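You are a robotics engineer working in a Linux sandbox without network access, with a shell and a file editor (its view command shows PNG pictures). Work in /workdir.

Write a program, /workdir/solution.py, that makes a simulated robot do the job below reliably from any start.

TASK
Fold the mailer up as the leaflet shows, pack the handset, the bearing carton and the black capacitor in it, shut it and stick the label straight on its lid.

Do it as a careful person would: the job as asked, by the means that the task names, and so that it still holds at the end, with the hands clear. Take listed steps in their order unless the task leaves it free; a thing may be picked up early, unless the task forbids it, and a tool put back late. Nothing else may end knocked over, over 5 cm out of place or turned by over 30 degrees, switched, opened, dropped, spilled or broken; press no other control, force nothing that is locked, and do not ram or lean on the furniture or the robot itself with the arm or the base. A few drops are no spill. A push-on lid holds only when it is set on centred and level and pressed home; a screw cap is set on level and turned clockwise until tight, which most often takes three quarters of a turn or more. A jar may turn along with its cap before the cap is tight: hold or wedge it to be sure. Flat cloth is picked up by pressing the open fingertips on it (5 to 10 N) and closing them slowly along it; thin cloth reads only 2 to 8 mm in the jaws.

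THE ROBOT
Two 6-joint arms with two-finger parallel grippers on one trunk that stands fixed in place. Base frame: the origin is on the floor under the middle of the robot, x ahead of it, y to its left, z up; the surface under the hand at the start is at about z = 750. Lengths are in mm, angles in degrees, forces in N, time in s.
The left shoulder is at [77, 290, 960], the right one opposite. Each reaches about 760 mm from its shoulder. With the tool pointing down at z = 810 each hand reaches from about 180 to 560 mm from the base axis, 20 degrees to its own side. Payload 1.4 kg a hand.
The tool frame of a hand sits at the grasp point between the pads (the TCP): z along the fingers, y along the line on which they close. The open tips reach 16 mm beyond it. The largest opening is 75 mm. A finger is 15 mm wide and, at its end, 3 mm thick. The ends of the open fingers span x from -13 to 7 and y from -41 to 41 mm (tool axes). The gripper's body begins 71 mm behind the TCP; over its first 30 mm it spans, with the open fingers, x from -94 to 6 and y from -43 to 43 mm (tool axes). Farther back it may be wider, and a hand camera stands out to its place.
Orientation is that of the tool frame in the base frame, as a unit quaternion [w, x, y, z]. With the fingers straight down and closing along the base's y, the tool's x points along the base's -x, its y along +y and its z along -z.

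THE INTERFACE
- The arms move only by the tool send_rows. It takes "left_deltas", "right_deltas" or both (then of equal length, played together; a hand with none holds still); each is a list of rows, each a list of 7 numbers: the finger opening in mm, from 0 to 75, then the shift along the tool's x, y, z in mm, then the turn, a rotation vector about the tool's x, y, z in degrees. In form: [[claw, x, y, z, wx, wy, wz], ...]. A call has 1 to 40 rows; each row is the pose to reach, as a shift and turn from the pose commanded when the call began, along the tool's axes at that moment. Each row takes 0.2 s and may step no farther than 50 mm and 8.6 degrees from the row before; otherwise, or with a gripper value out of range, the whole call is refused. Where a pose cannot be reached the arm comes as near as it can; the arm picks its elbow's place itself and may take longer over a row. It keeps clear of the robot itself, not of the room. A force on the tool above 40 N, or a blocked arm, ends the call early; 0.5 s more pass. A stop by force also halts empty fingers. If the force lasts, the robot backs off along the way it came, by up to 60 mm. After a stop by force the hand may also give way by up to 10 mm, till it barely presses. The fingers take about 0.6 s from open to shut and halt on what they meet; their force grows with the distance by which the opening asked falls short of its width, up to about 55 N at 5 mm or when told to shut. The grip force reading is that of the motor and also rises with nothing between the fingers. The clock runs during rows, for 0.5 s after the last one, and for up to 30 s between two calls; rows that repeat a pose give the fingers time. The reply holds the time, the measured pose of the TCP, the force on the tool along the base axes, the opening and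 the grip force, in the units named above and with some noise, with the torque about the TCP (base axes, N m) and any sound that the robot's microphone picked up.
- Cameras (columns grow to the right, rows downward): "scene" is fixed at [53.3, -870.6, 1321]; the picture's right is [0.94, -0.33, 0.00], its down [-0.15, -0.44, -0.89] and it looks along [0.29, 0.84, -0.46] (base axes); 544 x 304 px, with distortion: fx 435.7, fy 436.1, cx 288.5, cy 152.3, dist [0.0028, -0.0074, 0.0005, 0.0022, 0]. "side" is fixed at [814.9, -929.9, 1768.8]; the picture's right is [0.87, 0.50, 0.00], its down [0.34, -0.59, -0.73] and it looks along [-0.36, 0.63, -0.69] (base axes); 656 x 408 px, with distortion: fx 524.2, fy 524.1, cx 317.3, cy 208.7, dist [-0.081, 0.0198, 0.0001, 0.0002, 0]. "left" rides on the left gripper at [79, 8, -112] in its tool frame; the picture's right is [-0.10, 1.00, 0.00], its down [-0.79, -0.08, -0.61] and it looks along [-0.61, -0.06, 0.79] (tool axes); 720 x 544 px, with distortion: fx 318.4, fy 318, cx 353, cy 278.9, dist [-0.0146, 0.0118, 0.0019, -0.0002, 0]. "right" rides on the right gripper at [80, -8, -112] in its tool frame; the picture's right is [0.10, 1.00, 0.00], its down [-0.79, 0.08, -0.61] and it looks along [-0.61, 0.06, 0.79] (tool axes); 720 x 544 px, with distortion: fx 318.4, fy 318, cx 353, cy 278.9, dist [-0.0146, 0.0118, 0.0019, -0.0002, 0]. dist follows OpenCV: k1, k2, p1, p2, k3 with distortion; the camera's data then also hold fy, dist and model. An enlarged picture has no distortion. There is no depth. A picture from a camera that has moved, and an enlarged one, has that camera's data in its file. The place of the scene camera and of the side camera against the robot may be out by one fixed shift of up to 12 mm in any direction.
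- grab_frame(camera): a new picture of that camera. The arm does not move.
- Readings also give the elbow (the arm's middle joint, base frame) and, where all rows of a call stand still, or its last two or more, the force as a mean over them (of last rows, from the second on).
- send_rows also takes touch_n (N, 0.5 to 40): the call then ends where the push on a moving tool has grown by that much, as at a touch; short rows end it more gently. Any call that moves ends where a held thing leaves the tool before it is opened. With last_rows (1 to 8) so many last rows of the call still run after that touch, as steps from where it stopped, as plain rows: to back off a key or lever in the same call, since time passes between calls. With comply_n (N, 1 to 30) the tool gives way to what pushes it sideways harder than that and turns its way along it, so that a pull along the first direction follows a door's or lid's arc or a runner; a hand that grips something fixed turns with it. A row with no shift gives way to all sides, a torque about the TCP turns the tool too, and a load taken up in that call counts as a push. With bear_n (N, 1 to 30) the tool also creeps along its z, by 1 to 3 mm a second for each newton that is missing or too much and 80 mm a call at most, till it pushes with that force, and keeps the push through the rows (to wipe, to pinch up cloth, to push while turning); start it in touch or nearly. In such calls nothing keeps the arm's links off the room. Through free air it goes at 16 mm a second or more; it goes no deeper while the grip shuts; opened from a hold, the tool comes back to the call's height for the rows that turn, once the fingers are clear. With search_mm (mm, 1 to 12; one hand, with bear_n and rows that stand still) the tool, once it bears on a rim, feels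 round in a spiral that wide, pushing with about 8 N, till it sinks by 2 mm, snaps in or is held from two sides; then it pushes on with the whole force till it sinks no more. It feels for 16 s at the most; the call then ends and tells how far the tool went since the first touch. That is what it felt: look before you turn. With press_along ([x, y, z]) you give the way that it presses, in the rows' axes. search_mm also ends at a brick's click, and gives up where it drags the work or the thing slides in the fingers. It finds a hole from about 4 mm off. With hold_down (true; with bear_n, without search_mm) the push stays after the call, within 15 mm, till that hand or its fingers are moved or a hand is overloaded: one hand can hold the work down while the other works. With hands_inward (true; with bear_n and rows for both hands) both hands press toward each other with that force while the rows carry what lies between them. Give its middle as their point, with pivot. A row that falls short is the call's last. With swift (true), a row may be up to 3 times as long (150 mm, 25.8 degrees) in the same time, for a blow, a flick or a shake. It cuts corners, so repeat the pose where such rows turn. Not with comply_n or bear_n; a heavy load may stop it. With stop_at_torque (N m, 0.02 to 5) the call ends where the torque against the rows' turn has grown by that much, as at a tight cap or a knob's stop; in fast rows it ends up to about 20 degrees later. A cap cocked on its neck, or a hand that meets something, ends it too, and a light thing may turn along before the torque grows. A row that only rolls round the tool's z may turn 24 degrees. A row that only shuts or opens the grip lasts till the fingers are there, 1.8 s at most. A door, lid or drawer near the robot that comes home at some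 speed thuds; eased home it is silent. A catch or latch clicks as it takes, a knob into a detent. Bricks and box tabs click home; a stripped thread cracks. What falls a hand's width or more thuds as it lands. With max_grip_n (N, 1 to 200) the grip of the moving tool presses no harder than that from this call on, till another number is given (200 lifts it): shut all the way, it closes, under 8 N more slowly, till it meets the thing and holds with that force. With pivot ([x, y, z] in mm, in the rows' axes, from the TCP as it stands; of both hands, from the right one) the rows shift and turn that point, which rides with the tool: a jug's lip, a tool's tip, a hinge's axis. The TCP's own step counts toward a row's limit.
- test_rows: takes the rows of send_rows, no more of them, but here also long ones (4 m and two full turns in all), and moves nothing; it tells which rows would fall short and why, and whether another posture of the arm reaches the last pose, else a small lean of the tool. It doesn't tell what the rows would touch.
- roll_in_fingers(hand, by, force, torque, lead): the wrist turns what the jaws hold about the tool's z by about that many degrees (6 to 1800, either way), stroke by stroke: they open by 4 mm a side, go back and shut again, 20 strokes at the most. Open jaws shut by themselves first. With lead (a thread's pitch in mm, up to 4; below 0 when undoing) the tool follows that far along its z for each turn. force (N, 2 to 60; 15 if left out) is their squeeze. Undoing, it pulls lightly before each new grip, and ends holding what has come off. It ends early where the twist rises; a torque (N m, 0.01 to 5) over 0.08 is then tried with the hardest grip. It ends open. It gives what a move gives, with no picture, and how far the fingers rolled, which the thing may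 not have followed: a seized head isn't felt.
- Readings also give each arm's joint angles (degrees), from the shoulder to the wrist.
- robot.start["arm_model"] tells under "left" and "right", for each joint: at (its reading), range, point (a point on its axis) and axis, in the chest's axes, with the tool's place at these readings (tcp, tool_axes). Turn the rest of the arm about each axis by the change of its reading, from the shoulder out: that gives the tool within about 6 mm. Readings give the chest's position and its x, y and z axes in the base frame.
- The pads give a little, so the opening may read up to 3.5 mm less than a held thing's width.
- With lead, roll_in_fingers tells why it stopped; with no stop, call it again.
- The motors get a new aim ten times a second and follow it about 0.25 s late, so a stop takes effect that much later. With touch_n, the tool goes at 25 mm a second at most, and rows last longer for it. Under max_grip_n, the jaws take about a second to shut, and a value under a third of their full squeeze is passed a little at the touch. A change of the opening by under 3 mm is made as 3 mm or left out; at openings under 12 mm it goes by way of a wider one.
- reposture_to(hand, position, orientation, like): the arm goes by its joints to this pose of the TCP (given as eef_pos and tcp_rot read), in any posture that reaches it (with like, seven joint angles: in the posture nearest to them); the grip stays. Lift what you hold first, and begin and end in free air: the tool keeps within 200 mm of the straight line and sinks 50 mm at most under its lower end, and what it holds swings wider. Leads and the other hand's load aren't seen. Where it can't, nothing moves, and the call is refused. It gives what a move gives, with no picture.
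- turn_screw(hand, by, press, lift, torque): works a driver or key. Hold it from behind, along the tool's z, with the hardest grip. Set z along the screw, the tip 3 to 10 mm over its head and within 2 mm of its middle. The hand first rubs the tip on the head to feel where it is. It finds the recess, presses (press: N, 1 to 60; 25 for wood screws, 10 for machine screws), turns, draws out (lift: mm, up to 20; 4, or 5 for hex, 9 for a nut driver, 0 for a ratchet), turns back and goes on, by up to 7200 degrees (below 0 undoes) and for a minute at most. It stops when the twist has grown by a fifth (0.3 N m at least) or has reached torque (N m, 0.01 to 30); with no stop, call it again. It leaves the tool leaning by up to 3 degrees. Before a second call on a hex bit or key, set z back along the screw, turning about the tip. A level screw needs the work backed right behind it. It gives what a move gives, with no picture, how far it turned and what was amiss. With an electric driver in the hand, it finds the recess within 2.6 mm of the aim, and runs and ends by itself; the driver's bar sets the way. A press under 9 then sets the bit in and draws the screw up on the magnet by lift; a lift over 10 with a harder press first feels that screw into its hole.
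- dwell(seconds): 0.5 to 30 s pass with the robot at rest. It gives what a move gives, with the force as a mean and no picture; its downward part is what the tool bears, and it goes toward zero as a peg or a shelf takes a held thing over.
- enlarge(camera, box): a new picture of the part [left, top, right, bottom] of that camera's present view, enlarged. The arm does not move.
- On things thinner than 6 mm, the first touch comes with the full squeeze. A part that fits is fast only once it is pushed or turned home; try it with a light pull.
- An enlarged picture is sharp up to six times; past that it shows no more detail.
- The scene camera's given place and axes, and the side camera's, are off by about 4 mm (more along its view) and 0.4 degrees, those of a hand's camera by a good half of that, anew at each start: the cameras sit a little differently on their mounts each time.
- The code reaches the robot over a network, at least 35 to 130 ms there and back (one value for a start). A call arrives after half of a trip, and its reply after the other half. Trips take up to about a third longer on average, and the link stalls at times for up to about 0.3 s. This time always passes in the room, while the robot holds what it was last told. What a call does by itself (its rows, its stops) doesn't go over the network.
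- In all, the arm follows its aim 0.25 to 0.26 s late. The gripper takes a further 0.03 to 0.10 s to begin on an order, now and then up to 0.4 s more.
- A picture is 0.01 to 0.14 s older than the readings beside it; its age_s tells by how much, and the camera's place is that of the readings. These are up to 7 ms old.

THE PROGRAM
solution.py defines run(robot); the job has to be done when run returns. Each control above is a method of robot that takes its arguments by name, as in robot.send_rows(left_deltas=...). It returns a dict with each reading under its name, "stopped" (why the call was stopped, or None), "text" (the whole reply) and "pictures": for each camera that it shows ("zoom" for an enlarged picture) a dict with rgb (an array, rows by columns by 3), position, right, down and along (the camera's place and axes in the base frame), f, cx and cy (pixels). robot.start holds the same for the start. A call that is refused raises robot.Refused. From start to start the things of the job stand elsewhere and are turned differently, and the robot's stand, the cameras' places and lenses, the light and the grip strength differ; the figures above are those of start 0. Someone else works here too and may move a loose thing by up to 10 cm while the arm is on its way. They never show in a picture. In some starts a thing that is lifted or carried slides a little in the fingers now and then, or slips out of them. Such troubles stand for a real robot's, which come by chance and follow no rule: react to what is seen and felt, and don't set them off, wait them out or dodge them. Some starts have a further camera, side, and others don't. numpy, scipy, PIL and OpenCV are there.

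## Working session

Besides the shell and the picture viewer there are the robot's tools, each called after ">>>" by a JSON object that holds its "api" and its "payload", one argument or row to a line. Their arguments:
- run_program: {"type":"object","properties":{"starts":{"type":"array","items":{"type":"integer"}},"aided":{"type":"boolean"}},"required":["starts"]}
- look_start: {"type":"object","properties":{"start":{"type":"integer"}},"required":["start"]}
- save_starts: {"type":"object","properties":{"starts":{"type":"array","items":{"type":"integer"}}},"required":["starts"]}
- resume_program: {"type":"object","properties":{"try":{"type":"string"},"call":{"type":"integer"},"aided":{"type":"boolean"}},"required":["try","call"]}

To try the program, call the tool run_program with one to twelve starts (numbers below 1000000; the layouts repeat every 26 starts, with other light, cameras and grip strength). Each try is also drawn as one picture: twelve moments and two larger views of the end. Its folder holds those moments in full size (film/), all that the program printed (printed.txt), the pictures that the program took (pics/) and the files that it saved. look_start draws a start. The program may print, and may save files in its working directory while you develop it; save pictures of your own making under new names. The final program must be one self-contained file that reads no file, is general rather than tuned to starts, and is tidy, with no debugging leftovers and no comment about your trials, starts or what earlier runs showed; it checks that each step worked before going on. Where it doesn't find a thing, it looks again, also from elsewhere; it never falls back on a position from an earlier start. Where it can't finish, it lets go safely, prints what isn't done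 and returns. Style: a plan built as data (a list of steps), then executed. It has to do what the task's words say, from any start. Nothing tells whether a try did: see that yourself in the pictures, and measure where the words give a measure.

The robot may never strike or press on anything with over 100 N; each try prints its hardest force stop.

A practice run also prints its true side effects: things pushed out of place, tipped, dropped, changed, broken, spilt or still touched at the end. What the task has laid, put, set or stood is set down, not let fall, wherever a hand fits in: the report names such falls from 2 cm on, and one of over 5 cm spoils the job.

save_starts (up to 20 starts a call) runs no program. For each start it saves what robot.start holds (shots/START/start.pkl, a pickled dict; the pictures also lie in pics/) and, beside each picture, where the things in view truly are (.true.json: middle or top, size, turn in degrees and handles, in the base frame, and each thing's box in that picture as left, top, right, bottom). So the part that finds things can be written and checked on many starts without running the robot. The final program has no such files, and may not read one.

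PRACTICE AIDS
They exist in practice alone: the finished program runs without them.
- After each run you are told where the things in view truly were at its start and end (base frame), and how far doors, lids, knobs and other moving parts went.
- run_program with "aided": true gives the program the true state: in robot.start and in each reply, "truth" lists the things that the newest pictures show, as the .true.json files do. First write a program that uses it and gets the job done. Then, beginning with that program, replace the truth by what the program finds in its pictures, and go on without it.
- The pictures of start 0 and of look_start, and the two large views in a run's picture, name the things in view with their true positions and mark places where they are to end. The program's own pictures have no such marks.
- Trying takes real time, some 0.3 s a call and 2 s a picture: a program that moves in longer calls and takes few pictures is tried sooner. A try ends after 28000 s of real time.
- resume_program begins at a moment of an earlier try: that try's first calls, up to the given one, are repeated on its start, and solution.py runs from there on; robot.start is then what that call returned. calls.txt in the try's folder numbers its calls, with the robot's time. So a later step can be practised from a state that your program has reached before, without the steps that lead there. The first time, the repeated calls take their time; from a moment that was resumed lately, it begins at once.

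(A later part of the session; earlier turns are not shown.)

```bash
cd /workdir && sed -n 271,501p sol/80_fold.py; cat sol/90_plan.py
```

```text
def bend_back_wall(cell):
    """Press the floor down and swing the wing up as far as this grip allows."""
    high, follow = cell.mailer, holding(cell, 'left', 'left wing')
    front = high.point('floor', -56, 0)
    flat = Mailer(lying(*front[:2], high.yaw()) @ pose((56, 0, 0)), high.angles)
    lowering = [Mailer(blend(high.floor, flat.floor, t), flat.angles | {'back': 32 * t}) for t in (0.33, 0.67, 1)]
    cell.mailer = lowering[-1]
    T = pin_under_lid(cell)
    cell.mailer = high
    presses = [pose(apply(state.floor @ inv(flat.floor), apply(T, TIP)) - apply(T, TIP)) @ T for state in (high, *lowering)]
    cell.travel('right', raised(presses[0], 25), 0)
    cell.glide('right', presses[:1])
    cell.drive({'right': cell.path_through('right', presses[1:], -8 * UP),
                'left': cell.path_through('left', [follow(state) for state in lowering])}, 40)
    cell.glide('right', [T], -PIN_FORCE * UP)
    cell.mailer = lowering[-1]
    swing_wing(cell)
    snap(cell, 'swung', ('side',)); tipinfo(cell, 'left'); tipinfo(cell, 'right')


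def retake_wing(cell):
    """Take the wing again if it was lost while the lid was still low."""
    if not cell.pinches('left') and cell.mailer.angles['back'] < 50:
        states = stages(cell.mailer, 'back', FIRST_BEND, 22)
        bend = cell.mailer.angles['left wing'] + 12
        grip = pinch_poses(cell, 'left', 'left wing', WING_SPOT, states, range(-120, -39, 4), [bend], [-1], 50, ('other hand',))[1]
        come_down(cell, 'right', pin_under_lid(cell), PIN_FORCE)
        pinch(cell, 'left', grip, 50)
        cell.mailer = cell.mailer.folded({'left wing': bend})
        swing_wing(cell)


def raise_back_wall(cell):
    """Shift the grip and fold the lid far over the floor; the finger that holds the floor leaves on the way."""
    if cell.pinches('left'):
        states, poses = back_swing(cell, cell.mailer, FIRST_BEND, overfold(90))
        cell.grip('left', 14)
        cell.glide('left', poses[:1], 3 * states[0].poses['lid'][:3, 2])
    else:
        states, (_, _, *poses) = back_swing(cell, cell.mailer, cell.mailer.angles['back'], overfold(90), 50)
        come_down(cell, 'right', pin_under_lid(cell), PIN_FORCE)
        pinch(cell, 'left', poses[0], 50)
    squeeze(cell, 'left', PINCH_FORCE + 10)
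    snap(cell, 'regrasped', ('side',)); tipinfo(cell, 'left'); tipinfo(cell, 'right')
    pinned = sum(state.angles['back'] <= PIN_LEAVES for state in states)
    forces = [3.8 * state.poses['lid'][:3, 2] - 2 * UP for state in states]
    cell.glide('left', poses[1:pinned], forces[1:pinned])
    cell.mailer = states[pinned - 1]
    snap(cell, 'pin leaves', ('side',)); tipinfo(cell, 'left'); tipinfo(cell, 'right')
    T = cell.arms['right'].target()
    cell.glide('right', [T, backed(raised(T, 8), 110)], ZERO, 90)
    cell.mailer = states[-1]
    watch(cell, 'right')
    snap(cell, 'unpinned')
    cell.glide('left', poses[pinned:], -5 * UP, wait=1)
    snap(cell, 'over', ('scene', 'side', 'right')); tipinfo(cell, 'left')
    cell.wait(4)
    rest = sum(state.angles['back'] < 86 for state in states)
    cell.glide('left', poses[rest:][::-1], ZERO)
    cell.mailer = states[rest].folded({'left wing': 0})
    let_go(cell, 'left')
    cell.mailer = cell.mailer.folded({'back': 88})
    watch(cell, 'left')
    cell.look(HANDS, {'back': 10, 'lid': 6, 'left wing': 12})


def raise_front_wall(cell):
    states = stages(cell.mailer, 'front', overfold(87))
    T = pin_pose(cell, 'left', floor_points(cell, (26, 35)), states, (14, 20, 26, 34), (0, 1, 1))
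    come_down(cell, 'left', T, PIN_FORCE + 2)
    fold_over(cell, 'right', 'front', (-98, -50), 87, UPRIGHT, {'back': 3, 'left front ear': 10, 'right front ear': 10})
    lift_off(cell, 'left')
    watch(cell, 'left')
    cell.look(HANDS, {'front': 3, 'back': 3, 'left front ear': 5, 'right front ear': 5})


def hold_box(cell, hand):
    """Pinch the front wall on the hand's own side and press the box onto the board."""
    s = SIGN[hand]
    states = [cell.mailer, tilted(cell.mailer, OTHER[hand], CURL[0][0])]
    grip = pinch_poses(cell, hand, 'front', (-102, 32 * s), states, -s * np.arange(25, 51, 5), [89], opening=30)[1]
    pinch(cell, hand, grip)
    cell.glide(hand, [grip], -PIN_FORCE * UP)
    cell.mailer = cell.mailer.folded({'front': 89})
    cell.look(HANDS, {'front': 3}, (4, 4, 0.3, 0.2, 0.2, 2.5))


def release_box(cell, hand):
    cell.glide(hand, [cell.arms[hand].target()], ZERO)
    let_go(cell, hand)
    watch(cell, hand)
    cell.look(HANDS, {'front': 3, 'back': 3, 'lid': 3})


def shift_box(cell):
    """Draw the held box to where it is finished."""
    cell.glide('left', [cell.arms['left'].target()], ZERO)
    carry(cell, 'left', 'front', box_place(cell), lambda place: place[1] > cell.label[1, 3] + 380, 4)
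    cell.glide('left', [cell.arms['left'].target()], -PIN_FORCE * UP)
    watch(cell, 'right')
    cell.look(HANDS, {'front': 3, 'back': 3, 'lid': 3})


def fold_ear(cell, side, wall):
    ear = f'{side} {wall} ear'
    spot = (69 if wall == 'back' else -73, 120 * SIDES[side])
    least = 83 if cell.mailer.angles[f'{OTHER[side]} inner'] > 45 else 77
    fold_over(cell, side, ear, spot, 88, UPRIGHT, {'back': 3, 'front': 2}, {'back': least} if wall == 'back' else {})


def square_back_wall(cell, side):
    """A folded wall gives easily backward; push it upright again by the lid's wing."""
    wing = f'{side} wing'
    states = stages(cell.mailer, 'back', 95, 10)
    forces = [1.2 * state.poses[wing][:3, 2] for state in states]
    poses = sweep_poses(cell, side, wing, (180, 100 * SIDES[side]), states, forces, (45, 57, 70))
    cell.travel(side, poses[0], 0)
    cell.glide(side, poses[1:3])
    cell.glide(side, poses[3:], forces[1:], 40, wait=0.6)
    cell.mailer = states[-1]
    snap(cell, 'squared'); tipinfo(cell, side)
    cell.glide(side, poses[-2::-1], ZERO)
    cell.mailer = cell.mailer.folded({'back': 86})
    watch(cell, side)
    cell.look(HANDS, {'back': 6, 'lid': 5, wing: 8})


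CURL = ((11, 0, 0), (7, 9, 7), (3, 18, 13), (0, 28, 20), (0, 45, 28), (0, 62, 34), (0, 78, 38), (0, 90, 42))
ROLL = ((42, 52, 14), (70, 54, 14), (92, 54, 14), (112, 48, 12), (135, 38, 7), (157, 22, 0))


def tilted(mailer, side, angle):
    """The box with one side raised."""
    s = SIDES[side]
    return Mailer(mailer.floor @ about((0, -87 * s, 0), rx(s * angle)), mailer.angles)


def curled(mailer, side, outer, inner):
    return mailer.folded({f'{side} outer': outer, f'{side} top': inner / 2, f'{side} inner': inner / 2})


def rolled_in(cell, side):
    angles = cell.mailer.angles
    return angles[f'{side} outer'] > 83 and angles[f'{side} top'] + angles[f'{side} inner'] > 164


def roll_poses(cell, side):
    """How the jaws straddle a raised wall while one finger rolls its inner wall over; the last pose squeezes it."""
    s, box = SIDES[side], cell.mailer
    states = [curled(box, side, 90, inner) for inner, _, _ in ROLL] + [curled(box, side, 90, 180)]
    handled = tuple(f'{side} {part}' for part in ('outer', 'top', 'inner', 'front ear', 'back ear'))

    def place(lean, k):
        R = box.floor[:3, :3] @ rx(-s * ROLL[k][2] if k < len(ROLL) else 0) @ aim(0, lean, 0)
        if k == len(ROLL):
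            return standing(box.point('floor', 0, 83.5 * s, 22), R)
        touch = standing(states[k].point(f'{side} inner', 0, 191 * s, -CARD / 2), R, -states[k].poses[f'{side} inner'][:3, 2])
        return touch @ pose((0, s * ROLL[k][1] / 2, 0))

    return states, cell.choose(side, range(8, 37, 4), place, [cell.obstacles(side, state, handled) for state in states],
                               [opening for _, opening, _ in ROLL] + [10], forces=ZERO)


def seat_tabs(cell, hand, T):
    """Squeeze the rolled wall shut and slide the fingers down it till both tabs click into the floor."""
    wanted = cell.clicks + 2
    for force in (7, 10, 7, 12):
        cell.arms[hand].opening = 0
        insist(cell, hand, T, ZERO, 20, wait=1.2, max_grip_n=15)
        snap(cell, 'squeezed', (OTHER[hand],)); tipinfo(cell, hand)
        insist(cell, hand, raised(T, -14), -1.8 * force * UP, 15, wait=0.6, max_grip_n=force)
        snap(cell, 'slid', (OTHER[hand],)); tipinfo(cell, hand)
        cell.glide(hand, [cell.arms[hand].tool()], ZERO)
        if cell.clicks >= wanted:
            return
        cell.grip(hand, 16)
        cell.glide(hand, [raised(T, 4)])
    raise Trouble('the tabs do not click into the floor')


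def lift_flap(cell, side, follow):
    """Tilt the held box till its flap is seen high enough for a fingertip to get under it; gives the hand's tilt."""
    holder, box, tilt = OTHER[side], cell.mailer, CURL[0][0]
    cell.mailer = tilted(box, side, tilt).folded({f'{holder} outer': max(tilt / 2, box.angles[f'{holder} outer'])})
    height = lambda: cell.mailer.point(f'{side} inner', 0, 212 * SIDES[side])[2]
    wanted = height()
    cell.glide(holder, [follow(box)], ZERO)
    for _ in range(4):
        cell.glide(holder, [follow(tilted(box, side, tilt))], ZERO)
        cell.settle(holder)
        cell.look(HANDS, {'front': 3, f'{side} outer': 2}, (3, 3, 4, 4, 4, 2))
        report(cell, 'tilt %.1f lack %.1f' % (tilt, wanted - height()))
        if height() > wanted - 6:
            return tilt
        tilt += min(5, (wanted - height()) / 5)
    raise Trouble(f'the {side} flap does not come off the board')


def roll_side(cell, side):
    """Tilt the box to get a finger under the flap, curl the flap in over the ears and squeeze it home."""
    holder, s, box, panel = OTHER[side], SIDES[side], cell.mailer, f'{side} inner'
    follow, inward = holding(cell, holder, 'front', True), -s * box.floor[:3, 1]
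    resistance = lambda states: np.array([state.poses[panel][:3, 2] * (1 + state.angles[panel] / 14) for state in states])
    rolled, rolls = roll_poses(cell, side)
    states = [tilted(curled(box, side, outer, inner), side, tilt) for tilt, outer, inner in CURL]
    lowered, forces = sum(tilt > 0 for tilt, _, _ in CURL), resistance(states)
    scale = lift_flap(cell, side, follow) / CURL[0][0]
    lowering = [follow(tilted(box, side, scale * tilt)) for tilt, _, _ in CURL[1:lowered + 1]]
    poses = sweep_poses(cell, side, panel, (0, 191 * s), states, forces, ending=rolls[0][:3, :3])
    cell.travel(side, poses[0], 0)
    cell.glide(side, poses[1:3])
    cell.drive({side: cell.path_through(side, poses[3:lowered + 3], forces[1:lowered + 1]),
                holder: cell.path_through(holder, lowering)}, 40)
    cell.glide(holder, [follow(box)], -PIN_FORCE * UP)
    cell.glide(side, poses[lowered + 3:], forces[lowered + 1:])
    drift = pose((cell.arms[holder].tip() - apply(follow(box), TIP)) * (1, 1, 0))
    cell.mailer = states[-1].moved(drift)
    cell.look([holder], {f'{side} top': 8, panel: 8}, (3, 3, 0.3, 0.2, 0.2, 2))
    drift = cell.mailer.floor @ inv(box.floor)
    snap(cell, 'upright', ()); tipinfo(cell, side)
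    forces = resistance(rolled) + 2.5 * inward
    cell.arms[side].opening = 13
    for k, (inner, opening, _) in enumerate(ROLL):
        insist(cell, side, drift @ rolls[k], forces[k] if inner < 120 else -3 * UP, 40, opening=opening)
    cell.glide(holder, [cell.arms[holder].tool()], -2 * UP)
    cell.mailer = rolled[-1].moved(drift)
    seat_tabs(cell, side, drift @ rolls[-1])
    let_go(cell, side, 30, 75)
    watch(cell, side)
    cell.look(HANDS, {f'{side} outer': 3, f'{side} inner': 8, 'back': 2, 'lid': 3})
# ---------------------------------------------------------------------------- the plan

Stage = namedtuple('Stage', 'job done creases steps')      # creases: those that a mishap in this stage may leave anywhere


def bent(*limits):
    """The check that creases, each followed by its least angle, are folded."""
    return lambda cell: all(cell.mailer.angles[crease] > least for crease, least in zip(limits[::2], limits[1::2]))


def side_stage(side, before, after):
    holder = OTHER[side]
    parts = [f'{side} {part}' for part in ('outer', 'top', 'inner', 'back ear', 'front ear')]
    return Stage(f'fold the {side} ears in and roll the {side} wall over them', lambda cell: rolled_in(cell, side), ['back', *parts],
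                 [(hold_box, holder), *before, (fold_ear, side, 'back'), (fold_ear, side, 'front'), *after,
                  (roll_side, side), (release_box, holder)])


def packing_stage(name):
    return Stage(f'pack the {name}', lambda cell: packed(cell, name) and not still_to_slide(cell, name), [],
                 [(park, 'right'), (put_in, name), (slide_over, name)])


PLAN = [
    Stage('find the mailer, the items and the label', lambda cell: cell.label is not None, None,
          [(find_mailer,), (calibrate_arms,), (survey,)]),
    Stage('clear the space', lambda cell: not in_the_way(cell), [], [(clear_space,)]),
    Stage('lift the lid off the board', bent('back', 15), ['front', 'back', 'left wing'],
          [(slide_to_edge,), (tip_blank,), (take_wing,), (bend_front_wall,), (carry_blank,), (bend_back_wall,)]),
    Stage('fold the back wall up', bent('back', UPRIGHT), ['back', 'lid', 'left wing'], [(retake_wing,), (raise_back_wall,)]),
    Stage('fold the front wall up', bent('front', UPRIGHT), ['front'], [(raise_front_wall,)]),
    side_stage('left', [], [(square_back_wall, 'left')]),
    side_stage('right', [(shift_box,)], []),
    *map(packing_stage, PLACES),
    Stage('fold the tuck and the right wing in', bent('tuck', FLAPS['tuck'][2], 'right wing', FLAPS['right wing'][2]),
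          ['lid', 'tuck', 'right wing'],
          [(look_at_box,), (hold_lid, 'left', 'left wing'), (fold_flap, 'right', 'tuck'), (fold_flap, 'right', 'right wing'),
           (release_lid, 'left')]),
    Stage('fold the left wing in', bent('left wing', FLAPS['left wing'][2]), ['lid', 'tuck', 'left wing'],
          [(hold_lid, 'right', 'tuck'), (fold_flap, 'left', 'left wing'), (release_lid, 'right')]),
    Stage('shut the lid', bent('lid', SHUT - 4), ['lid', 'tuck'], [(shut_lid,), (press_lid,)]),
    Stage('peel the label off its feeder', lambda cell: cell.label_grip is not None, [], [(peel_label,)]),
    Stage('stick the label on the lid', lambda cell: cell.labelled, [], [(lay_label,), (stick_label,), (smooth_label,)]),
    Stage('leave the lid shut', bent('lid', SHUT - 4), ['lid'], [(shut_lid,), (press_lid,)]),
]


# ---------------------------------------------------------------------------- carrying it out

ATTEMPTS = 4


def free_hand(cell, hand):
    """Stop pressing, let go and draw back."""
    arm = cell.arms[hand]
    insist(cell, hand, arm.tool(), ZERO, 60)
    if arm.tip()[2] < BOARD_Z + 100 or cell.touches(hand):
        cell.grip(hand, min(75, arm.width + 14))
        for distance in (70, 35):
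            with suppress(Trouble):
                return insist(cell, hand, backed(arm.target(), distance), ZERO, 60)


def recover(cell, creases):
    """After a mishap: free the hands, but for one that holds the label, and see how the mailer lies now."""
    hands = [hand for hand in HANDS if hand == 'left' or cell.label_grip is None]
    for hand in hands:
        free_hand(cell, hand)
    if creases is None:
        return
    cell.mailer = cell.mailer.level()
    for height in (30, 110):
        with suppress(Trouble):
            for hand in hands:
                watch(cell, hand, height)
            cell.look(hands, dict.fromkeys(creases, 22), (30, 30, 0.3, 0.2, 0.2, 12))
            return cell.look(hands, dict.fromkeys(creases, 5))
    raise Trouble('the mailer is not to be seen')


def perform(cell, action, *arguments):
    action(cell, *arguments)


def carry_out(cell, stage):
    """Take a stage's steps and check its result; after a mishap, look again and try anew."""
    for _ in range(ATTEMPTS):
        try:
            for step in stage.steps:
                perform(cell, *step)
            if stage.done(cell):
                return True
            raise Trouble('the result is not as it should be')
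        except (Trouble, cell.robot.Refused) as trouble:
            print(f'Trying to {stage.job}: {trouble}')
        with suppress(Trouble, cell.robot.Refused):
            recover(cell, stage.creases)
            if stage.done(cell):
                return True
    return False


def run(robot):
    cell = Cell(robot)
    for number, stage in enumerate(PLAN):
        if not carry_out(cell, stage):
            print('Not done: ' + '; '.join(later.job for later in PLAN[number:]) + '.')
            break
    else:
        print('The mailer is folded, packed, shut and labelled.')
    for hand, action in product(HANDS, (free_hand, park)):
        with suppress(Trouble, robot.Refused):
            action(cell, hand)
```

```bash
cd /workdir && cat sol/60_survey.py sol/82_pack.py; cat dev/harness.py
```

```text
# ---------------------------------------------------------------------------- getting to know the place

STATIONS = 7


def park(cell, hand):
    """Take a hand out of the way, to its own side."""
    cell.travel(hand, at((330, min(400 * SIGN[hand], cell.end + 30), 950), aim(0, 10, 0)))


def find_mailer(cell):
    """Find the flat blank roughly, in the first pictures or else from above the board."""
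    views = [View(picture) for picture in cell.robot.start['pictures'].values()]
    cell.mailer = Mailer(lying(450, 0, 0))
    for hand in (*HANDS, None):
        floor = find_blank(views, range(-180, 180, 4))
        if floor is not None:
            cell.mailer, cell.end = Mailer(floor), floor[1, 3] + 370
            return
        if hand:
            cell.travel(hand, cell.vantage(hand, np.array([450, 150 * SIGN[hand], BOARD_Z]), 330))
            views = [cell.view(hand)]
    raise Trouble('the blank is not to be seen')


def calibration_poses(cell, hand):
    """Poses that show the blank from as many different postures as can be."""
    arm, points = cell.arms[hand], cell.obstacles(hand)
    random = np.random.default_rng(1)
    options = []
    for _ in range(3000):
        R = aim(random.uniform(-180, 180), random.uniform(0, 50), random.uniform(-180, 180))
        target = cell.mailer.point('floor', *random.uniform((-20, -70), (130, 70)))
        q = arm.readings_for(at(target - random.uniform(270, 340) * R @ SIGHT, R, arm.mount[:3, 3]))
        if (R @ SIGHT)[2] < -0.72 and joint_margin(q) > 8 and cell.room(hand, q, points) > 25:
            options.append(q)
            if len(options) == 90:
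                break
    chosen = [arm.goal]
    while options and len(chosen) <= STATIONS:
        novelty = [min(np.linalg.norm((q - p) * (1, 1, 1, 1, 1, 0.5)) for p in chosen) for q in options]
        chosen.append(options.pop(np.argmax(novelty)))
    return [arm.tool(q) for q in sorted(chosen[1:], key=lambda q: q[5])]


def calibrate_arms(cell):
    """Learn each arm's errors from how its camera sees the flat blank."""
    sightings, shifts = [], {}
    for hand in ('right', 'left'):
        park(cell, hand)
    for hand, arm in cell.arms.items():
        views = []
        for T in calibration_poses(cell, hand):
            cell.travel(hand, T, 75)
            view = cell.view(hand)
            view.doubt = (25, 5)
            views.append(view)
            floor = find_blank([view], cell.mailer.yaw() + np.arange(-12, 13, 3))
            if floor is not None:
                seen, share = fit_mailer([view], Mailer(floor), np.full(6, 1e-3), {}, (30, 20, 12, 8, 5, 3, 3))
                if share > 0.6:
                    sightings.append((hand, arm.joints, inv(seen.floor) @ view.camera))
        if sum(sighting[0] == hand for sighting in sightings) < 4:
            raise Trouble(f'the {hand} camera sees too little of the blank')
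        shifts[hand] = fingertip_shift(views, arm)
        park(cell, hand)
    floor, misfit = calibrate(cell.arms, sightings, shifts, cell.mailer.floor)
    if misfit > 1.5:
        raise Trouble('the pictures of the blank do not agree')
    cell.mailer = Mailer(floor)
    for camera in cell.fixed:
        view = cell.view(camera)
        given, view.doubt = view.camera, (14, 0.6)
        if fit_mailer([view], cell.mailer, np.full(6, 1e-3), {}, (45, 30, 20, 12, 8, 5, 3, 3))[1] > 0.6:
            cell.corrections[camera] = view.camera @ inv(given)


def views_from_above(cell, hand, spots):
    """One more picture each time, from above the next spot."""
    views = []
    for x, y in spots:
        with suppress(Trouble):
            cell.travel(hand, cell.vantage(hand, np.array([x, y, BOARD_Z]), 310, heading=0, lean=15))
            views.append(cell.view(hand))
            yield views


def on_board(cell):
    return lambda x, y: cell.edge - 10 < x < cell.edge + BOARD_DEPTH and y < cell.end + 20


def spot_item(cell, name, views, allowed, z=BOARD_Z):
    size, colour = ITEMS[name]
    T, match = find_block(views, colour, size, z, allowed)
    if match > 0.4:
        cell.items[name] = T
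    return match > 0.4


def find_items(cell):
    """Find the board's near edge and the three items."""
    x, y = cell.mailer.point('back', 83, 0)[:2]
    for views in views_from_above(cell, 'left', np.add((x, y), [(-120, 300), (-20, 380), (-20, 200), (-150, 450), (-150, 100)])):
        cell.edge = cell.edge or find_board_edge(views, y + 150)
        cell.end = max(cell.end, find_board_end(views[-1]))
        if cell.edge and len(views) > 1 and all([spot_item(cell, name, views, on_board(cell)) for name in ITEMS]):
            return park(cell, 'left')
    raise Trouble('not all items are to be seen')


def spot_label(cell, views):
    label, match = find_block(views, 'white', (LABEL, LABEL, 0), LABEL_Z, on_board(cell))
    if match > 0.4:
        cell.label = pose(label[:3, 3], rz(wrap(yaw_of(label), 90)))
    return match > 0.4


def find_label(cell):
    near = cell.mailer.point('back', 83, 0) + (-60, -320, 0) if cell.label is None else cell.label[:3, 3]
    for views in views_from_above(cell, 'right', near[:2] + [(0, 0), (-70, 70), (-40, -100), (60, 120)]):
        if len(views) > 1 and spot_label(cell, views):
            cell.unseen = NOTHING
            return
    raise Trouble('the label is not to be seen')


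def survey(cell):
    find_items(cell)
    find_label(cell)
    park(cell, 'right')
# ---------------------------------------------------------------------------- packing

# Where an item is set down in the box, and the y to which it is then slid: by the walls the open hand has no room.
PLACES = {'bearing carton': (-5, -14, -46), 'black capacitor': (-4, 17, 49), 'handset': (1, 5, 5)}
ITEM_GRIP = 11
OVER_WALL, OVER_ITEMS = 85, 32
UNDER_LID = (30, 36)      # the leans with which the hand clears the upright lid


def footprint(name, T):
    length, width, _ = ITEMS[name][0]
    return apply(T, block_cloud((-length / 2, length / 2), (-width / 2, width / 2), (0, 0), 8))


def plan_transfer(cell, name, start, place, lift, leans=range(-30, 41, 6)):
    """The left hand's poses above and at an item's start, and above and at its place."""
    (length, width, _), _ = ITEMS[name]
    turns = [pose(rotation=rz(angle)) for angle in range(0, 360, 90 if length == width else 180)]
    grips = list(product(leans, (0, -length / 8, length / 8)))
    options = [(start @ turn_ @ grip, place @ pose(rotation=rz(flip)) @ grip)
               for lean, shift in grips for grip in [standing((shift, 0, 4), aim(0, lean, 0))]
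               for turn_, flip in product(turns, (0, 180))]
    penalties = np.repeat([abs(lean) / 20 + abs(shift) / 4 for lean, shift in grips], len(options) // len(grips))
    return cell.choose('left', options, lambda option, k: raised(option[k // 2], lift * (1 - k % 2)),
                       [cell.obstacles('left', without=(name,))] * 4, [width + 30, width + 30, width, width + 4], penalties=penalties)


def around(point, radius):
    return lambda x, y: np.hypot(x - point[0], y - point[1]) < radius


def find_again(cell, name):
    """Look for an item from where the hand is, and else from above its surroundings; gives how far it has moved."""
    last = cell.items[name][:2, 3]
    if not spot_item(cell, name, [cell.view('left')], around(last, 40)):
        spots = last + [(0, 0), (60, 80), (0, -100), (-60, 100), (100, 0)]
        if not any(spot_item(cell, name, views, on_board(cell)) for views in views_from_above(cell, 'left', spots)):
            raise Trouble(f'the {name} is not to be seen')
    return np.linalg.norm(cell.items[name][:2, 3] - last)


def set_down(cell, T):
    cell.glide('left', [raised(T, 24)])
    cell.settle('left')
    cell.glide('left', [raised(T, -3)], speed=30, wait=0.2)
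    if cell.miss('left')[2] < -12:
        raise Trouble('the item does not get down to its place')


def transfer(cell, name, place, lift):
    """Pick an item up and set it down in a place."""
    arm, size = cell.arms['left'], ITEMS[name][0]
    poses = plan_transfer(cell, name, cell.items[name], place, lift)
    for _ in range(4):
        cell.travel('left', raised(poses[1], OVER_WALL), size[1] + 26)
        moved = find_again(cell, name)
        poses = plan_transfer(cell, name, cell.items[name], place, lift)
        if moved < 12 and gap(arm.target(), poses[0])[1] < 20:
            break
    cell.travel('left', raised(poses[1], 30))
    cell.glide('left', [raised(poses[1], 3)])
    cell.settle('left')
    cell.glide('left', [poses[1]])
    if abs(cell.grip('left', 0, ITEM_GRIP, 1.6) - size[1] + 1) > 4:
        raise Trouble(f'the {name} is not in the fingers')
    snap(cell, 'gripped', ('left',)); tipinfo(cell, 'left')
    arm.carries(solid_of(size, cell.items[name]))
    try:
        cell.glide('left', [raised(poses[1], OVER_ITEMS)], ZERO, 100)
        (cell.approach if lift == OVER_WALL else cell.travel)('left', poses[2], speed=140, without=(name,))
        cell.settle('left', 2, 1)
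        set_down(cell, poses[3])
        cell.items[name] = place
    except Trouble:
        if arm.width > size[1] - 6:
            cell.travel('left', raised(poses[1], OVER_ITEMS), speed=140, without=(name,))
            set_down(cell, poses[1])
        raise
    finally:
        arm.load = ()
    snap(cell, 'set down', ('left',)); tipinfo(cell, 'left')
    cell.grip('left', size[1] + 6)
    cell.glide('left', [raised(poses[3], OVER_WALL)], ZERO, 90)


def set_aside(cell, name, beside=NOTHING):
    """Take an item to a free place on the board, where it lies well for packing."""
    things = cKDTree(np.vstack([cell.obstacles('left', without=(name, 'other hand')), beside])[:, :2])
    places = [pose((x, y, BOARD_Z), rz(yaw)) for x, y, yaw in product(range(270, 511, 20), range(100, 481, 20), range(0, 180, 30))]

    def cost(T):
        points = footprint(name, T)[:, :2]
        room = min(things.query(points)[0].min(), 15 + min(points[:, 0].min() - cell.edge, cell.end - points[:, 1].max()), 50)
        return abs(T[:2, 3] - (410, 300)).sum() / 20 + abs(yaw_of(T) - 90) / 10 - room if room > 20 else np.inf

    for place in sorted((T for T in places if cost(T) < np.inf), key=cost)[:60]:
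        if possible(plan_transfer, cell, name, place, place, OVER_WALL, UNDER_LID[1:]) \
                and possible(plan_transfer, cell, name, cell.items[name], place, OVER_ITEMS):
            transfer(cell, name, place, OVER_ITEMS)
            cell.grip('left', ITEMS[name][0][1] + 26)
            return find_again(cell, name)
    raise Trouble(f'there is no free place for the {name}')


def work_area(cell):
    """Where the blank is to be folded, and where the open lid would hinder the hand from picking."""
    x, y, _ = box_place(cell)
    return np.vstack([Mailer(lying(*work_place(cell))).cloud(), block_cloud((x - 30, x + 160), (y, y + 195), (BOARD_Z, BOARD_Z), 12)])


def in_the_way(cell):
    area = cKDTree(work_area(cell)[:, :2])
    return [name for name, T in cell.items.items() if area.query(footprint(name, T)[:, :2])[0].min() < 15]


def clear_space(cell):
    for name in in_the_way(cell):
        set_aside(cell, name, work_area(cell))


def in_box_frame(cell, name):
    return apply(inv(cell.mailer.floor), footprint(name, cell.items[name]))[:, :2]


def packed(cell, name):
    """Whether an item was last seen on the box's floor, clear of where the lid's flaps go in."""
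    return (abs(in_box_frame(cell, name)).max(0) < (60, 79)).all()


def still_to_slide(cell, name):
    _, first, last = PLACES[name]
    return np.sign(last - first) * (last - in_box_frame(cell, name)[:, 1].mean()) > 5


def look_into_box(cell, name):
    middle = cell.mailer.point('floor', 0, 0, CARD / 2)
    cell.travel('left', cell.vantage('left', middle, 260, heading=cell.mailer.yaw(), lean=10), 75)
    views = [cell.view('left')]
    T, match = refind_block(views, ITEMS[name][0], cell.items[name])
    if match > 0.45:
        cell.items[name] = T
    elif not spot_item(cell, name, views, around(middle, 80), middle[2]):
        find_again(cell, name)
        raise Trouble(f'the {name} is not in the box')
    print('   seen', apply(inv(cell.mailer.floor), cell.items[name][:3, 3]))


def put_in(cell, name):
    """Set an item down in the box; one that lies awkwardly is first turned on the board."""
    if not packed(cell, name):
        place = cell.mailer.floor @ pose((*PLACES[name][:2], CARD / 2))
        if not possible(plan_transfer, cell, name, cell.items[name], place, OVER_WALL):
            set_aside(cell, name)
        transfer(cell, name, place, OVER_WALL)
        look_into_box(cell, name)


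def slide_over(cell, name):
    """Push an item toward its side wall with the shut fingertips."""
    goal = PLACES[name][2]
    s = np.sign(goal)
    for _ in range(3):
        points = in_box_frame(cell, name)
        (x, y), side = points.mean(0), s * (s * points[:, 1]).min()
        if not still_to_slide(cell, name):
            return
        tips = [cell.mailer.point('floor', x + 3, at_y, 5) for at_y in (side - 13 * s, side + goal - y - 4 * s)]
        rotations = [aim(cell.mailer.yaw(), lean, 0) for lean in range(18, 43, 6)]
        above, beside, pushed = cell.choose('left', rotations, lambda R, k: raised(standing(tips[k // 2], R), OVER_WALL * (k == 0)),
                                            [cell.obstacles('left', without=(name,))] * 3)
        cell.travel('left', above, 0)
        cell.glide('left', [raised(beside, 22)])
        cell.settle('left', 2, 1)
        cell.glide('left', [beside, pushed], speed=40)
        cell.settle('left', 2, 1)
        cell.glide('left', [beside, above], ZERO, 90)
        cell.items[name] = pose((goal - y) * cell.mailer.floor[:3, 1]) @ cell.items[name]
        look_into_box(cell, name)


# ======== dev harness
final_run=run
import pickle, time, traceback, glob, os
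np.set_printoptions(precision=1, suppress=True, linewidth=220)
import builtins
def print(*a,**k):
    t=' '.join(map(str,a))
    if LOGGING: open('detail.txt','a').write(t+'\n')
    if not LOGGING or t.startswith(('Trying','Not done','The mailer','   label-lid')): builtins.print(t[:150] if LOGGING else t,**k)
LOGGING=False
class Spy:
    def __init__(s, robot, n=0):
        s._r=robot; s.start=robot.start; s.Refused=robot.Refused; s.n=n; s.truth=robot.start.get('truth'); s.clock=0; s.pic=None; s.log=[]
    def __getattr__(s, name):
        f=getattr(s._r,name)
        def call(**k):
            r=f(**k); s.n+=1
            if r.get('truth') is not None: s.truth=r['truth']
            s.clock=r.get('clock',s.clock)
            for t in r.get('truth') or []:
                if t['name'] in ('mailer','label',*ITEMS):
                    p=np.array(t['centre']); o=s.__dict__.setdefault('last',{}).get(t['name'],p); s.last[t['name']]=p
                    if np.linalg.norm(p-o)>12: print('   MOVED',s.n,t['name'],o,'->',p,'yaw',t['yaw'],'tilt',t['tilt'])
            if r.get('pictures'): s.pic=list(r['pictures'].values())[0]
            for key in r:
                if 'sound' in key or 'heard' in key: print('   SOUND',s.n,key,r[key])
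            if name=='send_rows':
                t=r['text'].split('clock')[0].strip()
                if t or r['stopped']: print('   TEXT',s.n,r['stopped'],t[:400])
                for l in r['text'].split('\n'):
                    if 'out of reach' in l or 'leant' in l: print('   REACH',s.n,l[:220])
                s.log.append((s.n,{a:b for a,b in r.items() if a not in('pictures',)}))
            return r
        return call
def state_of(cell):
    d=dict(cell.__dict__); d.pop('robot'); d['arms']={h:dict(a.__dict__) for h,a in cell.arms.items()}
    d['mailer']=None if cell.mailer is None else (cell.mailer.floor,cell.mailer.angles); return d
def restore(cell,d):
    d=dict(d); arms={}; d.setdefault('clicks',0); d.setdefault('end',400. if d['label'] is None else d['label'][1,3]+760); d.setdefault('labelled',False); d.setdefault('label_grip',None)
    for h,a in d['arms'].items(): arms[h]=Arm(h); arms[h].__dict__.update(a)
    d['arms']=arms; d['mailer']=d['mailer'] and Mailer(*d['mailer']); cell.__dict__.update(d)
TNAME={'front wall':'front','back wall':'back','lid':'lid','tuck flap':'tuck'}
def true_state(cell):
    fl=None; ang={}
    for t in cell.robot.truth or []:
        n=t['name']
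        if n=='mailer': fl=(np.array(t['centre']),t['yaw']+90,t['tilt'])
        elif n.startswith('mailer ') and 'now' in t:
            k=n[7:]; k=TNAME.get(k,k).replace(' outer wall',' outer').replace(' inner wall',' inner').replace(' wall top',' top').replace(' lid wing',' wing'); ang[k]=t['now']
    return fl,ang
def short(n): return ''.join(w[0] for w in n.split()).upper() if ' ' in n else n
def report(cell,tag=''):
    m=cell.mailer; fl,ang=true_state(cell); s='   [%d t%.0f %s]'%(cell.robot.n,cell.robot.clock,tag)
    if m is not None:
        s+=' M %s yaw %.1f'%(m.floor[:3,3],m.yaw())
        if fl is not None:
            W=getattr(cell,'to_world',np.eye(4)); s+=' (true %s %.0f tilt %s)'%(apply(W,fl[0]),wrap(fl[1]+yaw_of(W)),fl[2])
        s+=' '+' '.join('%s %.0f/%s'%(short(n),m.angles.get(n,-999),'%.0f'%ang[n] if n in ang else '?') for n in list(CREASES)+[k for k in ang if k not in CREASES] if (abs(m.angles.get(n,9))>2.5 or abs(ang.get(n,0))>2.5) and not (m.angles['left inner']>45 and m.angles['right inner']>45 and not cell.items.get('handset',np.eye(4))[2,3]<762.5 and n.split()[-1] in ('ear','outer','top','inner')))
    print(s)
def tipinfo(cell,h,tag=''):
    a=cell.arms[h]; print('   [%d %s] %s tip(m) %s miss %s F %s w %.1f'%(cell.robot.n,tag,h[0],apply(inv(cell.mailer.floor),a.tip()),cell.miss(h),a.force,a.width))
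_view=Cell.view
def spy_view(cell,camera,*a):
    v=_view(cell,camera,*a)
    if isinstance(cell.robot,Spy):
        st=state_of(cell); st.pop('fixed')
        pickle.dump(dict(pic=cell.robot.pic,camera=v.camera,clear=np.packbits(v.clear),name=camera,state=st,truth=cell.robot.truth),open('v%04d.pkl'%cell.robot.n,'wb'))
    return v
Cell.view=spy_view
def snap(cell,tag='',cams=('scene','side')):
    if not cams: cell.robot.grab_frame(camera='scene')
    for c in cams:
        if c in HANDS or c in cell.fixed: cell.view(c)
    report(cell,tag)
def run(robot):
    global PLAN, recover, ATTEMPTS, LOGGING
    LOGGING=True
    k0=0; flat=[(i,st) for i,S in enumerate(PLAN) for st in S.steps]; ATTEMPTS=TRIES
    if RESUME:
        run_,k0=RESUME; ck=pickle.load(open(glob.glob('/workdir/runs/%s/ck%02d.pkl'%(run_,k0))[0],'rb'))
        cell=Cell.__new__(Cell); restore(cell,ck['state']); cell.robot=Spy(robot,ck['n'])
    else: cell=Cell(Spy(robot))
    class Stop(BaseException): pass
    skip=[k0]
    def wrapped(k,action):
        def go(cell,*args):
            if k<skip[0]: return
            skip[0]=0
            if not os.path.exists('ck%02d.pkl'%k): pickle.dump(dict(state=state_of(cell),n=cell.robot.n),open('ck%02d.pkl'%k,'wb'))
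            if k==STOP: raise Stop
            t=time.time(); c=time.process_time(); n=cell.robot.n; print('== %d %s %s (call %d)'%(k,action.__name__,' '.join(args),cell.robot.n))
            try: action(cell,*args)
            except Exception as e:
                print('FAILED',repr(e),[f.name+':'+str(f.lineno) for f in traceback.extract_tb(e.__traceback__)][1:])
                for h in HANDS: cell.mailer and tipinfo(cell,h)
                try: snap(cell,'fail',('scene','side','left','right'))
                except Exception as e2: print(repr(e2))
                raise
            finally: pickle.dump(cell.robot.log,open('log.pkl','wb'))
            if action is calibrate_arms:
                fl,_=true_state(cell)
                if fl is not None: cell.to_world=cell.mailer.floor@inv(lying(fl[0][0],fl[0][1],fl[1]))
            if cell.robot.n>n and action is not park: report(cell,'real %.0f cpu %.0f'%(time.time()-t,time.process_time()-c))
        return go
    PLAN=[S._replace(steps=[(wrapped(k,st[0]),*st[1:]) for k,(j,st) in enumerate(flat) if j==i]) for i,S in enumerate(PLAN) if i>=flat[k0][0]]
    _recover=recover
    def recover(cell,creases):
        try: _recover(cell,creases)
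        except Exception as e:
            print('RECOVERY FAILED',repr(e),[f.name+':'+str(f.lineno) for f in traceback.extract_tb(e.__traceback__)][1:]); raise
        finally: report(cell,'recovered')
    globals()['Cell']=lambda r:cell
    try: final_run(cell.robot)
    except Stop: pass
    snap(cell,'end',('side',))
    T={t['name']:t for t in cell.robot.truth or []}
    if 'label' in T and 'mailer lid' in T and hasattr(cell,'to_world'):
        t=T['label']; y=T['mailer']['yaw']+90 if 'mailer' in T else cell.mailer.yaw()-yaw_of(cell.to_world)
        print('   label-lid',rz(-y)@(np.subtract(t['centre'],T['mailer lid']['centre'])),'yaw %.0f'%wrap(t['yaw']+90-y,90),'tilt',t['tilt'])
```

```bash
cd /workdir && cat dev/dry.py dev/lib.py dev/v.py dev/pr3.py; ls runs | tail -30; nproc
```

```text
# dry.py first_step last_step layouts...   kinematic dry run without physics or pictures
exec(open('/workdir/dev/lib.py').read())
class Fake:
    Refused=KeyError
    n=0; clock=0; truth=None
    def __init__(s,st): s.start=st; s.T={h:rpose(st,h) for h in HANDS}; s.w={h:75 for h in HANDS}
    def reply(s):
        r={'stopped':None,'text':'','heard':'click'}
        for h in HANDS:
            q=Rotation.from_matrix(s.T[h][:3,:3]).as_quat(); r[h+'_eef_pos']=s.T[h][:3,3]; r[h+'_tcp_rot']=q[[3,0,1,2]]; r[h+'_gripper_width']=s.w[h]; r[h+'_ft_force']=[0,0,0]
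        return r
    def test_rows(s,**k): return {'text':'every row'}
    def dwell(s,seconds): s.clock+=seconds; return s.reply()
    def send_rows(s,**k):
        s.n+=1
        for h in HANDS:
            if h+'_deltas' in k:
                rows=k[h+'_deltas']; P=[np.eye(4)]+[pose(d[1:4],turn(d[4:7])) for d in rows]
                g=np.array([gap(a,b) for a,b in zip(P,P[1:])]); assert (g.max(0)<(50,8.6)).all(),g
                s.T[h]=s.T[h]@P[-1]; s.w[h]=rows[-1][0]; n=len(rows)
        s.clock+=.2*n+.7
        return s.reply()
def fake_cell(s):
    T=things(s); c=Cell(Fake(start(s))); M=T['mailer']; c.mailer=Mailer(lying(*M['centre'][:2],M['yaw']+90)); L=T['label']['centre']
    c.label=pose(L); c.edge=L[0]-178.; c.end=L[1]+760.; c.unseen=np.zeros((0,3))
    c.items={n:pose((*T[n]['centre'][:2],BOARD_Z),rz(T[n]['yaw']+(90 if n=='handset' else 0))) for n in ITEMS}
    for h in ('right','left'): park(c,h)
    return c
Cell.look=lambda s,cams,ad=None,floor_doubt=None,**k:{n:0 for n in ad or {}}
snap=tipinfo=report=lab=lambda *a,**k:0
Cell.view=lambda s,c:None
refind_block=lambda v,size,T:(T,1)
Cell.pinches=lambda s,h:s.arms[h].opening==0
match_solid=lambda *a:1
spot_item=spot_label=lambda *a,**k:True
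label_offset=lambda *a:np.eye(4)
_lib=look_into_box
def look_into_box(c,n):
    import inspect
    _lib(c,n)
_aside=set_aside
def set_aside(c,n,*a):
    p=c.items[n][:2,3]; _aside(c,n,*a); print('    aside',n,bool(a),p,c.items[n][:2,3],round(yaw_of(c.items[n])))
_print=print
def print(*a,**k):
    if a and not str(a[0]).startswith(('      push','   seen')): _print(*a,**k)
_grip=Cell.grip
def grip(s,hand,opening,force=200,wait=0.6):
    w=_grip(s,hand,opening,force,wait)
    if force==ITEM_GRIP: return ITEMS[min(s.items,key=lambda n:np.linalg.norm(s.items[n][:3,3]-s.arms[hand].tip()))][0][1]-1
    return max(w,1.5)
Cell.grip=grip
_note=Cell.note
def note(s,r):
    _note(s,r)
    for a in s.arms.values():
        if getattr(a,'goal',None) is not None: a.joints=a.goal
    return r
Cell.note=note
Cell.miss=lambda s,h:np.zeros(3)
def describe(T,M=None):
    z=T[:3,2]; lean=np.degrees(np.arccos(-z[2])); hd=np.degrees(np.arctan2(z[1],z[0])) if lean>1 else 0
    return 'h%.0f l%.0f s%.0f'%(hd,lean,yaw_of(pose(rotation=aim(hd,lean,0).T@T[:3,:3]))*-1)
_choose=Cell.choose; SHOTS=[]
def choose(s,hand,options,place,scenes,opening=0,change=None,penalties=0.,forces=None,steady=2):
    k=dict(change=change,penalties=penalties,forces=forces,steady=steady)
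    a=s.arms[hand]; O=np.broadcast_to(opening,len(scenes))
    try: P=_choose(s,hand,options,place,scenes,opening,**k)
    except Trouble:
        if VERBOSE:
            pen=np.broadcast_to(k.get('penalties',0.),(len(scenes),len(options)))
            for j,c in enumerate(scenes):
                Ts=[T for i,o in enumerate(options) if np.isfinite(pen[j,i]) for T in [place(o,j)] if T is not None]
                R=[(s.room(hand,q,c,O[j],True),joint_margin(q),T) for T in Ts for q in [a.readings_for(T)] if joint_margin(q)>3]; R.sort(key=lambda r:-r[0])
                print('      scene',j,'allowed',len(Ts),'reach',len(R),'room',sum(r[0]>3 for r in R),['%s r%.0f m%.0f'%(describe(r[2]),r[0],r[1]) for r in R[:4]])
        raise
    if VERBOSE:
        print('    ',hand[0],' | '.join('%s r%.0f m%.0f'%(describe(T),s.room(hand,a.readings_for(T),c,o,True),joint_margin(a.readings_for(T))) for T,c,o in zip(P,scenes,O)))
    SHOTS.append([(hand,T,c,o) for T,c,o in zip(P,scenes,O)])
    return P
Cell.choose=choose
def draw(c,hand,T,cloud,opening,eye=(-500,-600,600),centre=None,W=500,f=1100):
    a=c.arms[hand]; centre=c.mailer.floor[:3,3]+(0,0,70) if centre is None else centre; z=-unit(eye); x=unit(np.cross(z,UP)); C=pose(centre+eye,np.array([x,np.cross(z,x),z]).T)
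    v=View.__new__(View); v.camera=C; v.focal=np.array([f,f]); v.centre=np.array([W/2,W*.4]); v.lens=np.zeros(5); im=np.full((int(W*.8),W,3),255,np.uint8)
    for P,col in ((SHELF,(200,200,200)),(cloud,(40,110,190)),(spaced((c.edge,-500,762),(c.edge,500,762),4),(0,160,0))):
        for u in v.project(P): cv2.circle(im,(int(u[0]),int(u[1])),1,col,-1)
    for part in a.shape(opening).parts: cv2.polylines(im,[cv2.convexHull(v.project(apply(T,part)).astype(np.int32))],True,(0,0,0),1)
    cv2.polylines(im,[v.project(np.array([F[:3,3] for F in a.frames(a.readings_for(T))[:5]])).astype(np.int32)],False,(200,0,0),2)
    return im
VERBOSE=False
FLAT=[(st[0].__name__,*st) for S in PLAN for st in S.steps]
def dry(s,k0,k1,prepare=None):
    t=time.time(); os.makedirs('/workdir/dev/st',exist_ok=True)
    if k0>3:
        f='/workdir/dev/st/%d_%d.pkl'%(s,k0)
        if not os.path.exists(f): print(s,'no state'); return
        c=Cell.__new__(Cell); st,clock=pickle.load(open(f,'rb')); restore(c,st); c.robot=Fake(start(s)); c.robot.clock=clock
        c.robot.T={h:a.command for h,a in c.arms.items()}; c.robot.w={h:a.width for h,a in c.arms.items()}
    else: c=fake_cell(s)
    if prepare: prepare(c)
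    for k,(what,action,*args) in list(enumerate(FLAT))[k0:k1+1]:
        if VERBOSE: print('  ',k,what)
        try: action(c,*args)
        except Trouble as e:
            print(s,'FAILED',k,what,e,[f.name for f in traceback.extract_tb(e.__traceback__)][1:],c.mailer.floor[:2,3],round(c.mailer.yaw()),flush=True)
            for f in glob.glob('/workdir/dev/st/%d_*.pkl'%s):
                if int(f[:-4].split('_')[-1])>k: os.remove(f)
            return c
        pickle.dump((state_of(c),c.robot.clock),open('/workdir/dev/st/%d_%d.pkl'%(s,k+1),'wb'))
    print(s,'ok t%.0f cpu %.0f'%(c.robot.clock,time.time()-t),c.mailer.floor[:3,3],round(c.mailer.yaw()),flush=True); return c
if __name__=='__main__':
    L=[int(a) for a in sys.argv[3:]] or range(26); VERBOSE=len(L)<4
    for s in L: dry(s,int(sys.argv[1]),int(sys.argv[2]))
import glob,pickle,json,sys,time
for f in sorted(glob.glob('/workdir/sol/*.py')): exec(compile(open(f).read(),f,'exec'))
np.set_printoptions(precision=2,suppress=True,linewidth=200)
def things(s):
    T={}
    for f in glob.glob(f'/workdir/shots/{s}/pics/*.true.json'):
        for t in json.load(open(f))['things']: T[t['name']]=t
    return T
def start(s): return pickle.load(open(f'/workdir/shots/{s}/start.pkl','rb'))
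def rpose(r,h):
    w,x,y,z=r[h+'_tcp_rot']; return pose(r[h+'_eef_pos'],Rotation.from_quat([x,y,z,w]).as_matrix())
def overlay(v,m,path=None):
    im=(v.rgb[:,:,::-1]*(0.6+0.4*v.clear[...,None])).clip(0,255).astype(np.uint8).copy()
    pts,px,n,pan,bk=expected_edges(v,m)
    for u,b in zip(px,bk): cv2.circle(im,(int(round(u[0]*4)),int(round(u[1]*4))),4,(255,0,0) if b else (0,0,255),-1,8,2)
    if path: cv2.imwrite(path,im)
    return im
exec(open('/workdir/dev/harness.py').read().split('def run(robot)')[0].replace('Cell.view=spy_view',''))
np.set_printoptions(precision=1,suppress=True,linewidth=200)
def rundir(r): return sorted(glob.glob('/workdir/runs/%s*'%r),key=len)[0]
def load_cell(r,k):
    c=Cell.__new__(Cell); restore(c,pickle.load(open(rundir(r)+'/ck%02d.pkl'%k,'rb'))['state']); return c
def load_view(r,n):
    d=pickle.load(open(rundir(r)+'/v%04d.pkl'%n,'rb')); v=View(d['pic'],d['camera'],(1,.2) if d['name'] in HANDS else (1,.08))
    v.clear=np.unpackbits(d['clear'])[:v.clear.size].reshape(v.clear.shape); c=Cell.__new__(Cell); restore(c,d['state']); v.name=d['name']; v.raw=d['pic']['rgb']
    class R: truth=d['truth']
    c.robot=R; return v,c
def view_numbers(r): return sorted(int(f[-8:-4]) for f in glob.glob(rundir(r)+'/v*.pkl'))
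def sheet(ims,cols,W,path='/workdir/dev/m.png'):
    ims=[cv2.resize(i,(W,int(i.shape[0]*W/i.shape[1])),interpolation=cv2.INTER_AREA) for i in ims]; rows=[]
    for i in range(0,len(ims),cols):
        r=ims[i:i+cols]; H=max(a.shape[0] for a in r)
        rows.append(np.hstack([np.pad(a,((0,H-a.shape[0]),(0,0),(0,0))) for a in r]+[np.zeros((H,W,3),np.uint8)]*(cols-len(r))))
    cv2.imwrite(path,np.vstack(rows))
def label_im(im,t):
    im=np.ascontiguousarray(im); cv2.putText(im,t,(4,24),0,.8,(0,0,255),2); return im
# v.py run cols width [o] n n n-m ...   (o: overlay belief)
exec(open('/workdir/dev/lib.py').read())
r=sys.argv[1]; a=sys.argv[4:]; N=view_numbers(r); sel=[]
for x in a:
    if x=='o': continue
    if x.startswith('-'): sel+=N[int(x):]
    elif '-' in x: lo,hi=map(int,x.split('-')); sel+=[n for n in N if lo<=n<=hi]
    else: sel.append(int(x))
ims=[]
for n in sel:
    v,c=load_view(r,n); ims.append(label_im(overlay(v,c.mailer) if 'o' in a else v.raw[:,:,::-1].copy(),'%d %s'%(n,v.name)))
sheet(ims,int(sys.argv[2]),int(sys.argv[3])); print(sel)
exec(open('/workdir/dev/lib.py').read())
S=pickle.load(open('/workdir/dev/probe.pkl','rb'))
init=[(1,0,0,z,45) for z in (130,200,264)]+[(2,x,0,z,38) for x,z in ((60,50),(110,60),(155,60),(200,60),(245,60))]+[(3,0,0,-37,33),(3,-20,0,-74,30),(3,30,0,-74,30),(3,55,0,-74,30),(3,80,0,-74,30),(3,50,0,-40,25)]+[(4,0,0,-30,30),(4,0,0,-55,30)]\
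 +[(5,x,y,-88,22) for x in(-80,-44,-8) for y in (-28,28)]+[(5,80,0,-112,18),(5,40,0,-112,12)]+[(6,-45,0,-60,12),(6,-25,0,-35,10),(6,-5,0,0,8),(7,-45,0,-60,12),(7,-25,0,-35,10),(7,-5,0,0,8)]
init=np.array(init,float); L=init[:,0].astype(int); n=len(L)
def fr(h,T,w):
    F=list(link_frames(h,inverse(h,T))); s=SIGN[h]; M=np.diag([1,s,1,1.])
    return np.array([f@M for f in F+[F[5]@pose((0,s*w/2,0)),F[5]@pose((0,-s*w/2,0))]])
A,B,K=[],[],[]
for h,P,To,w,k,why in S:
    o=OTHER[h]
    if np.linalg.norm(apply(To,TIP)-(330,400*SIGN[o],950))<1: continue
    if 'other arm' in why: L_=[(blend(P[k-1],P[k],.5),1)]+[(P[j],0) for j in range(k-5,-1,-10)]
    elif why=='free': L_=[(P[j],0) for j in (37,31,24)]
    else: continue
    for T,kk in L_: A.append(fr(h,T,w[h])); B.append(fr(o,To,w[o])); K.append(kk)
A,B,K=map(np.array,(A,B,K)); print(len(K),K.sum())
def ev(X,L,soft):
    c=np.c_[X[:,:3],np.ones(len(X))]; pa=np.einsum('nsij,sj->nsi',A[:,L,:3],c); pb=np.einsum('nsij,sj->nsi',B[:,L,:3],c)
    v=pa[:,:,None]-pb[:,None]; nv=np.linalg.norm(v,axis=3); d=nv-X[:,3][:,None]-X[:,3]; m=d.min((1,2))
    W=np.exp(-(d-m[:,None,None])/soft); W/=W.sum((1,2),keepdims=True); u=v/nv[...,None]*W[...,None]
    J=np.zeros((len(K),len(X),4)); J[...,:3]=np.einsum('nsi,nsij->nsj',u.sum(2),A[:,L,:3,:3])-np.einsum('nsi,nsij->nsj',u.sum(1),B[:,L,:3,:3]); J[...,3]=-W.sum(2)-W.sum(1)
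    return m,J.reshape(len(K),-1),W
def fit(X,L,softs):
    for soft in softs:
        m,J,W=ev(X,L,soft); r=np.where(K==1,m,np.minimum(m-1,0)); w=((K==1)|(m<1))/(1+(r/max(4,soft*2))**2)
        X=X-np.linalg.solve(J.T*w@J+1.5*np.eye(X.size),J.T*w@r).reshape(X.shape); X[:,3]=X[:,3].clip(1,None)
    m,J,W=ev(X,L,.3); print(len(X),'boundary',np.percentile(m[K==1],[0,2,10,50,90,98,100]),'free',np.percentile(m[K==0],[0,.5,1,2]),flush=True)
    return X,m,W
if __name__=='__main__':
    X,m,W=fit(init[:,1:].copy(),L,np.geomspace(8,.5,45))
    use=(W[K==1].sum((0,1))+W[K==1].sum((0,2)))
    for l,x,u in zip(L,X,use): print(l,x.round(),round(u))
    pickle.dump((X,L),open('/workdir/dev/sph.pkl','wb'))
065_start4
066_start4
067_start4
068_start4
069_start4
070_start4
071_start4
072_start4
073_start4
074_start4
075_start4
076_start12
076_start2
076_start22
076_start3
077_start0
077_start1
077_start11
077_start12
077_start17
077_start2
077_start20
077_start22
077_start23
077_start3
077_start5
077_start7
078_start0
078_start1
078_start2
2
```

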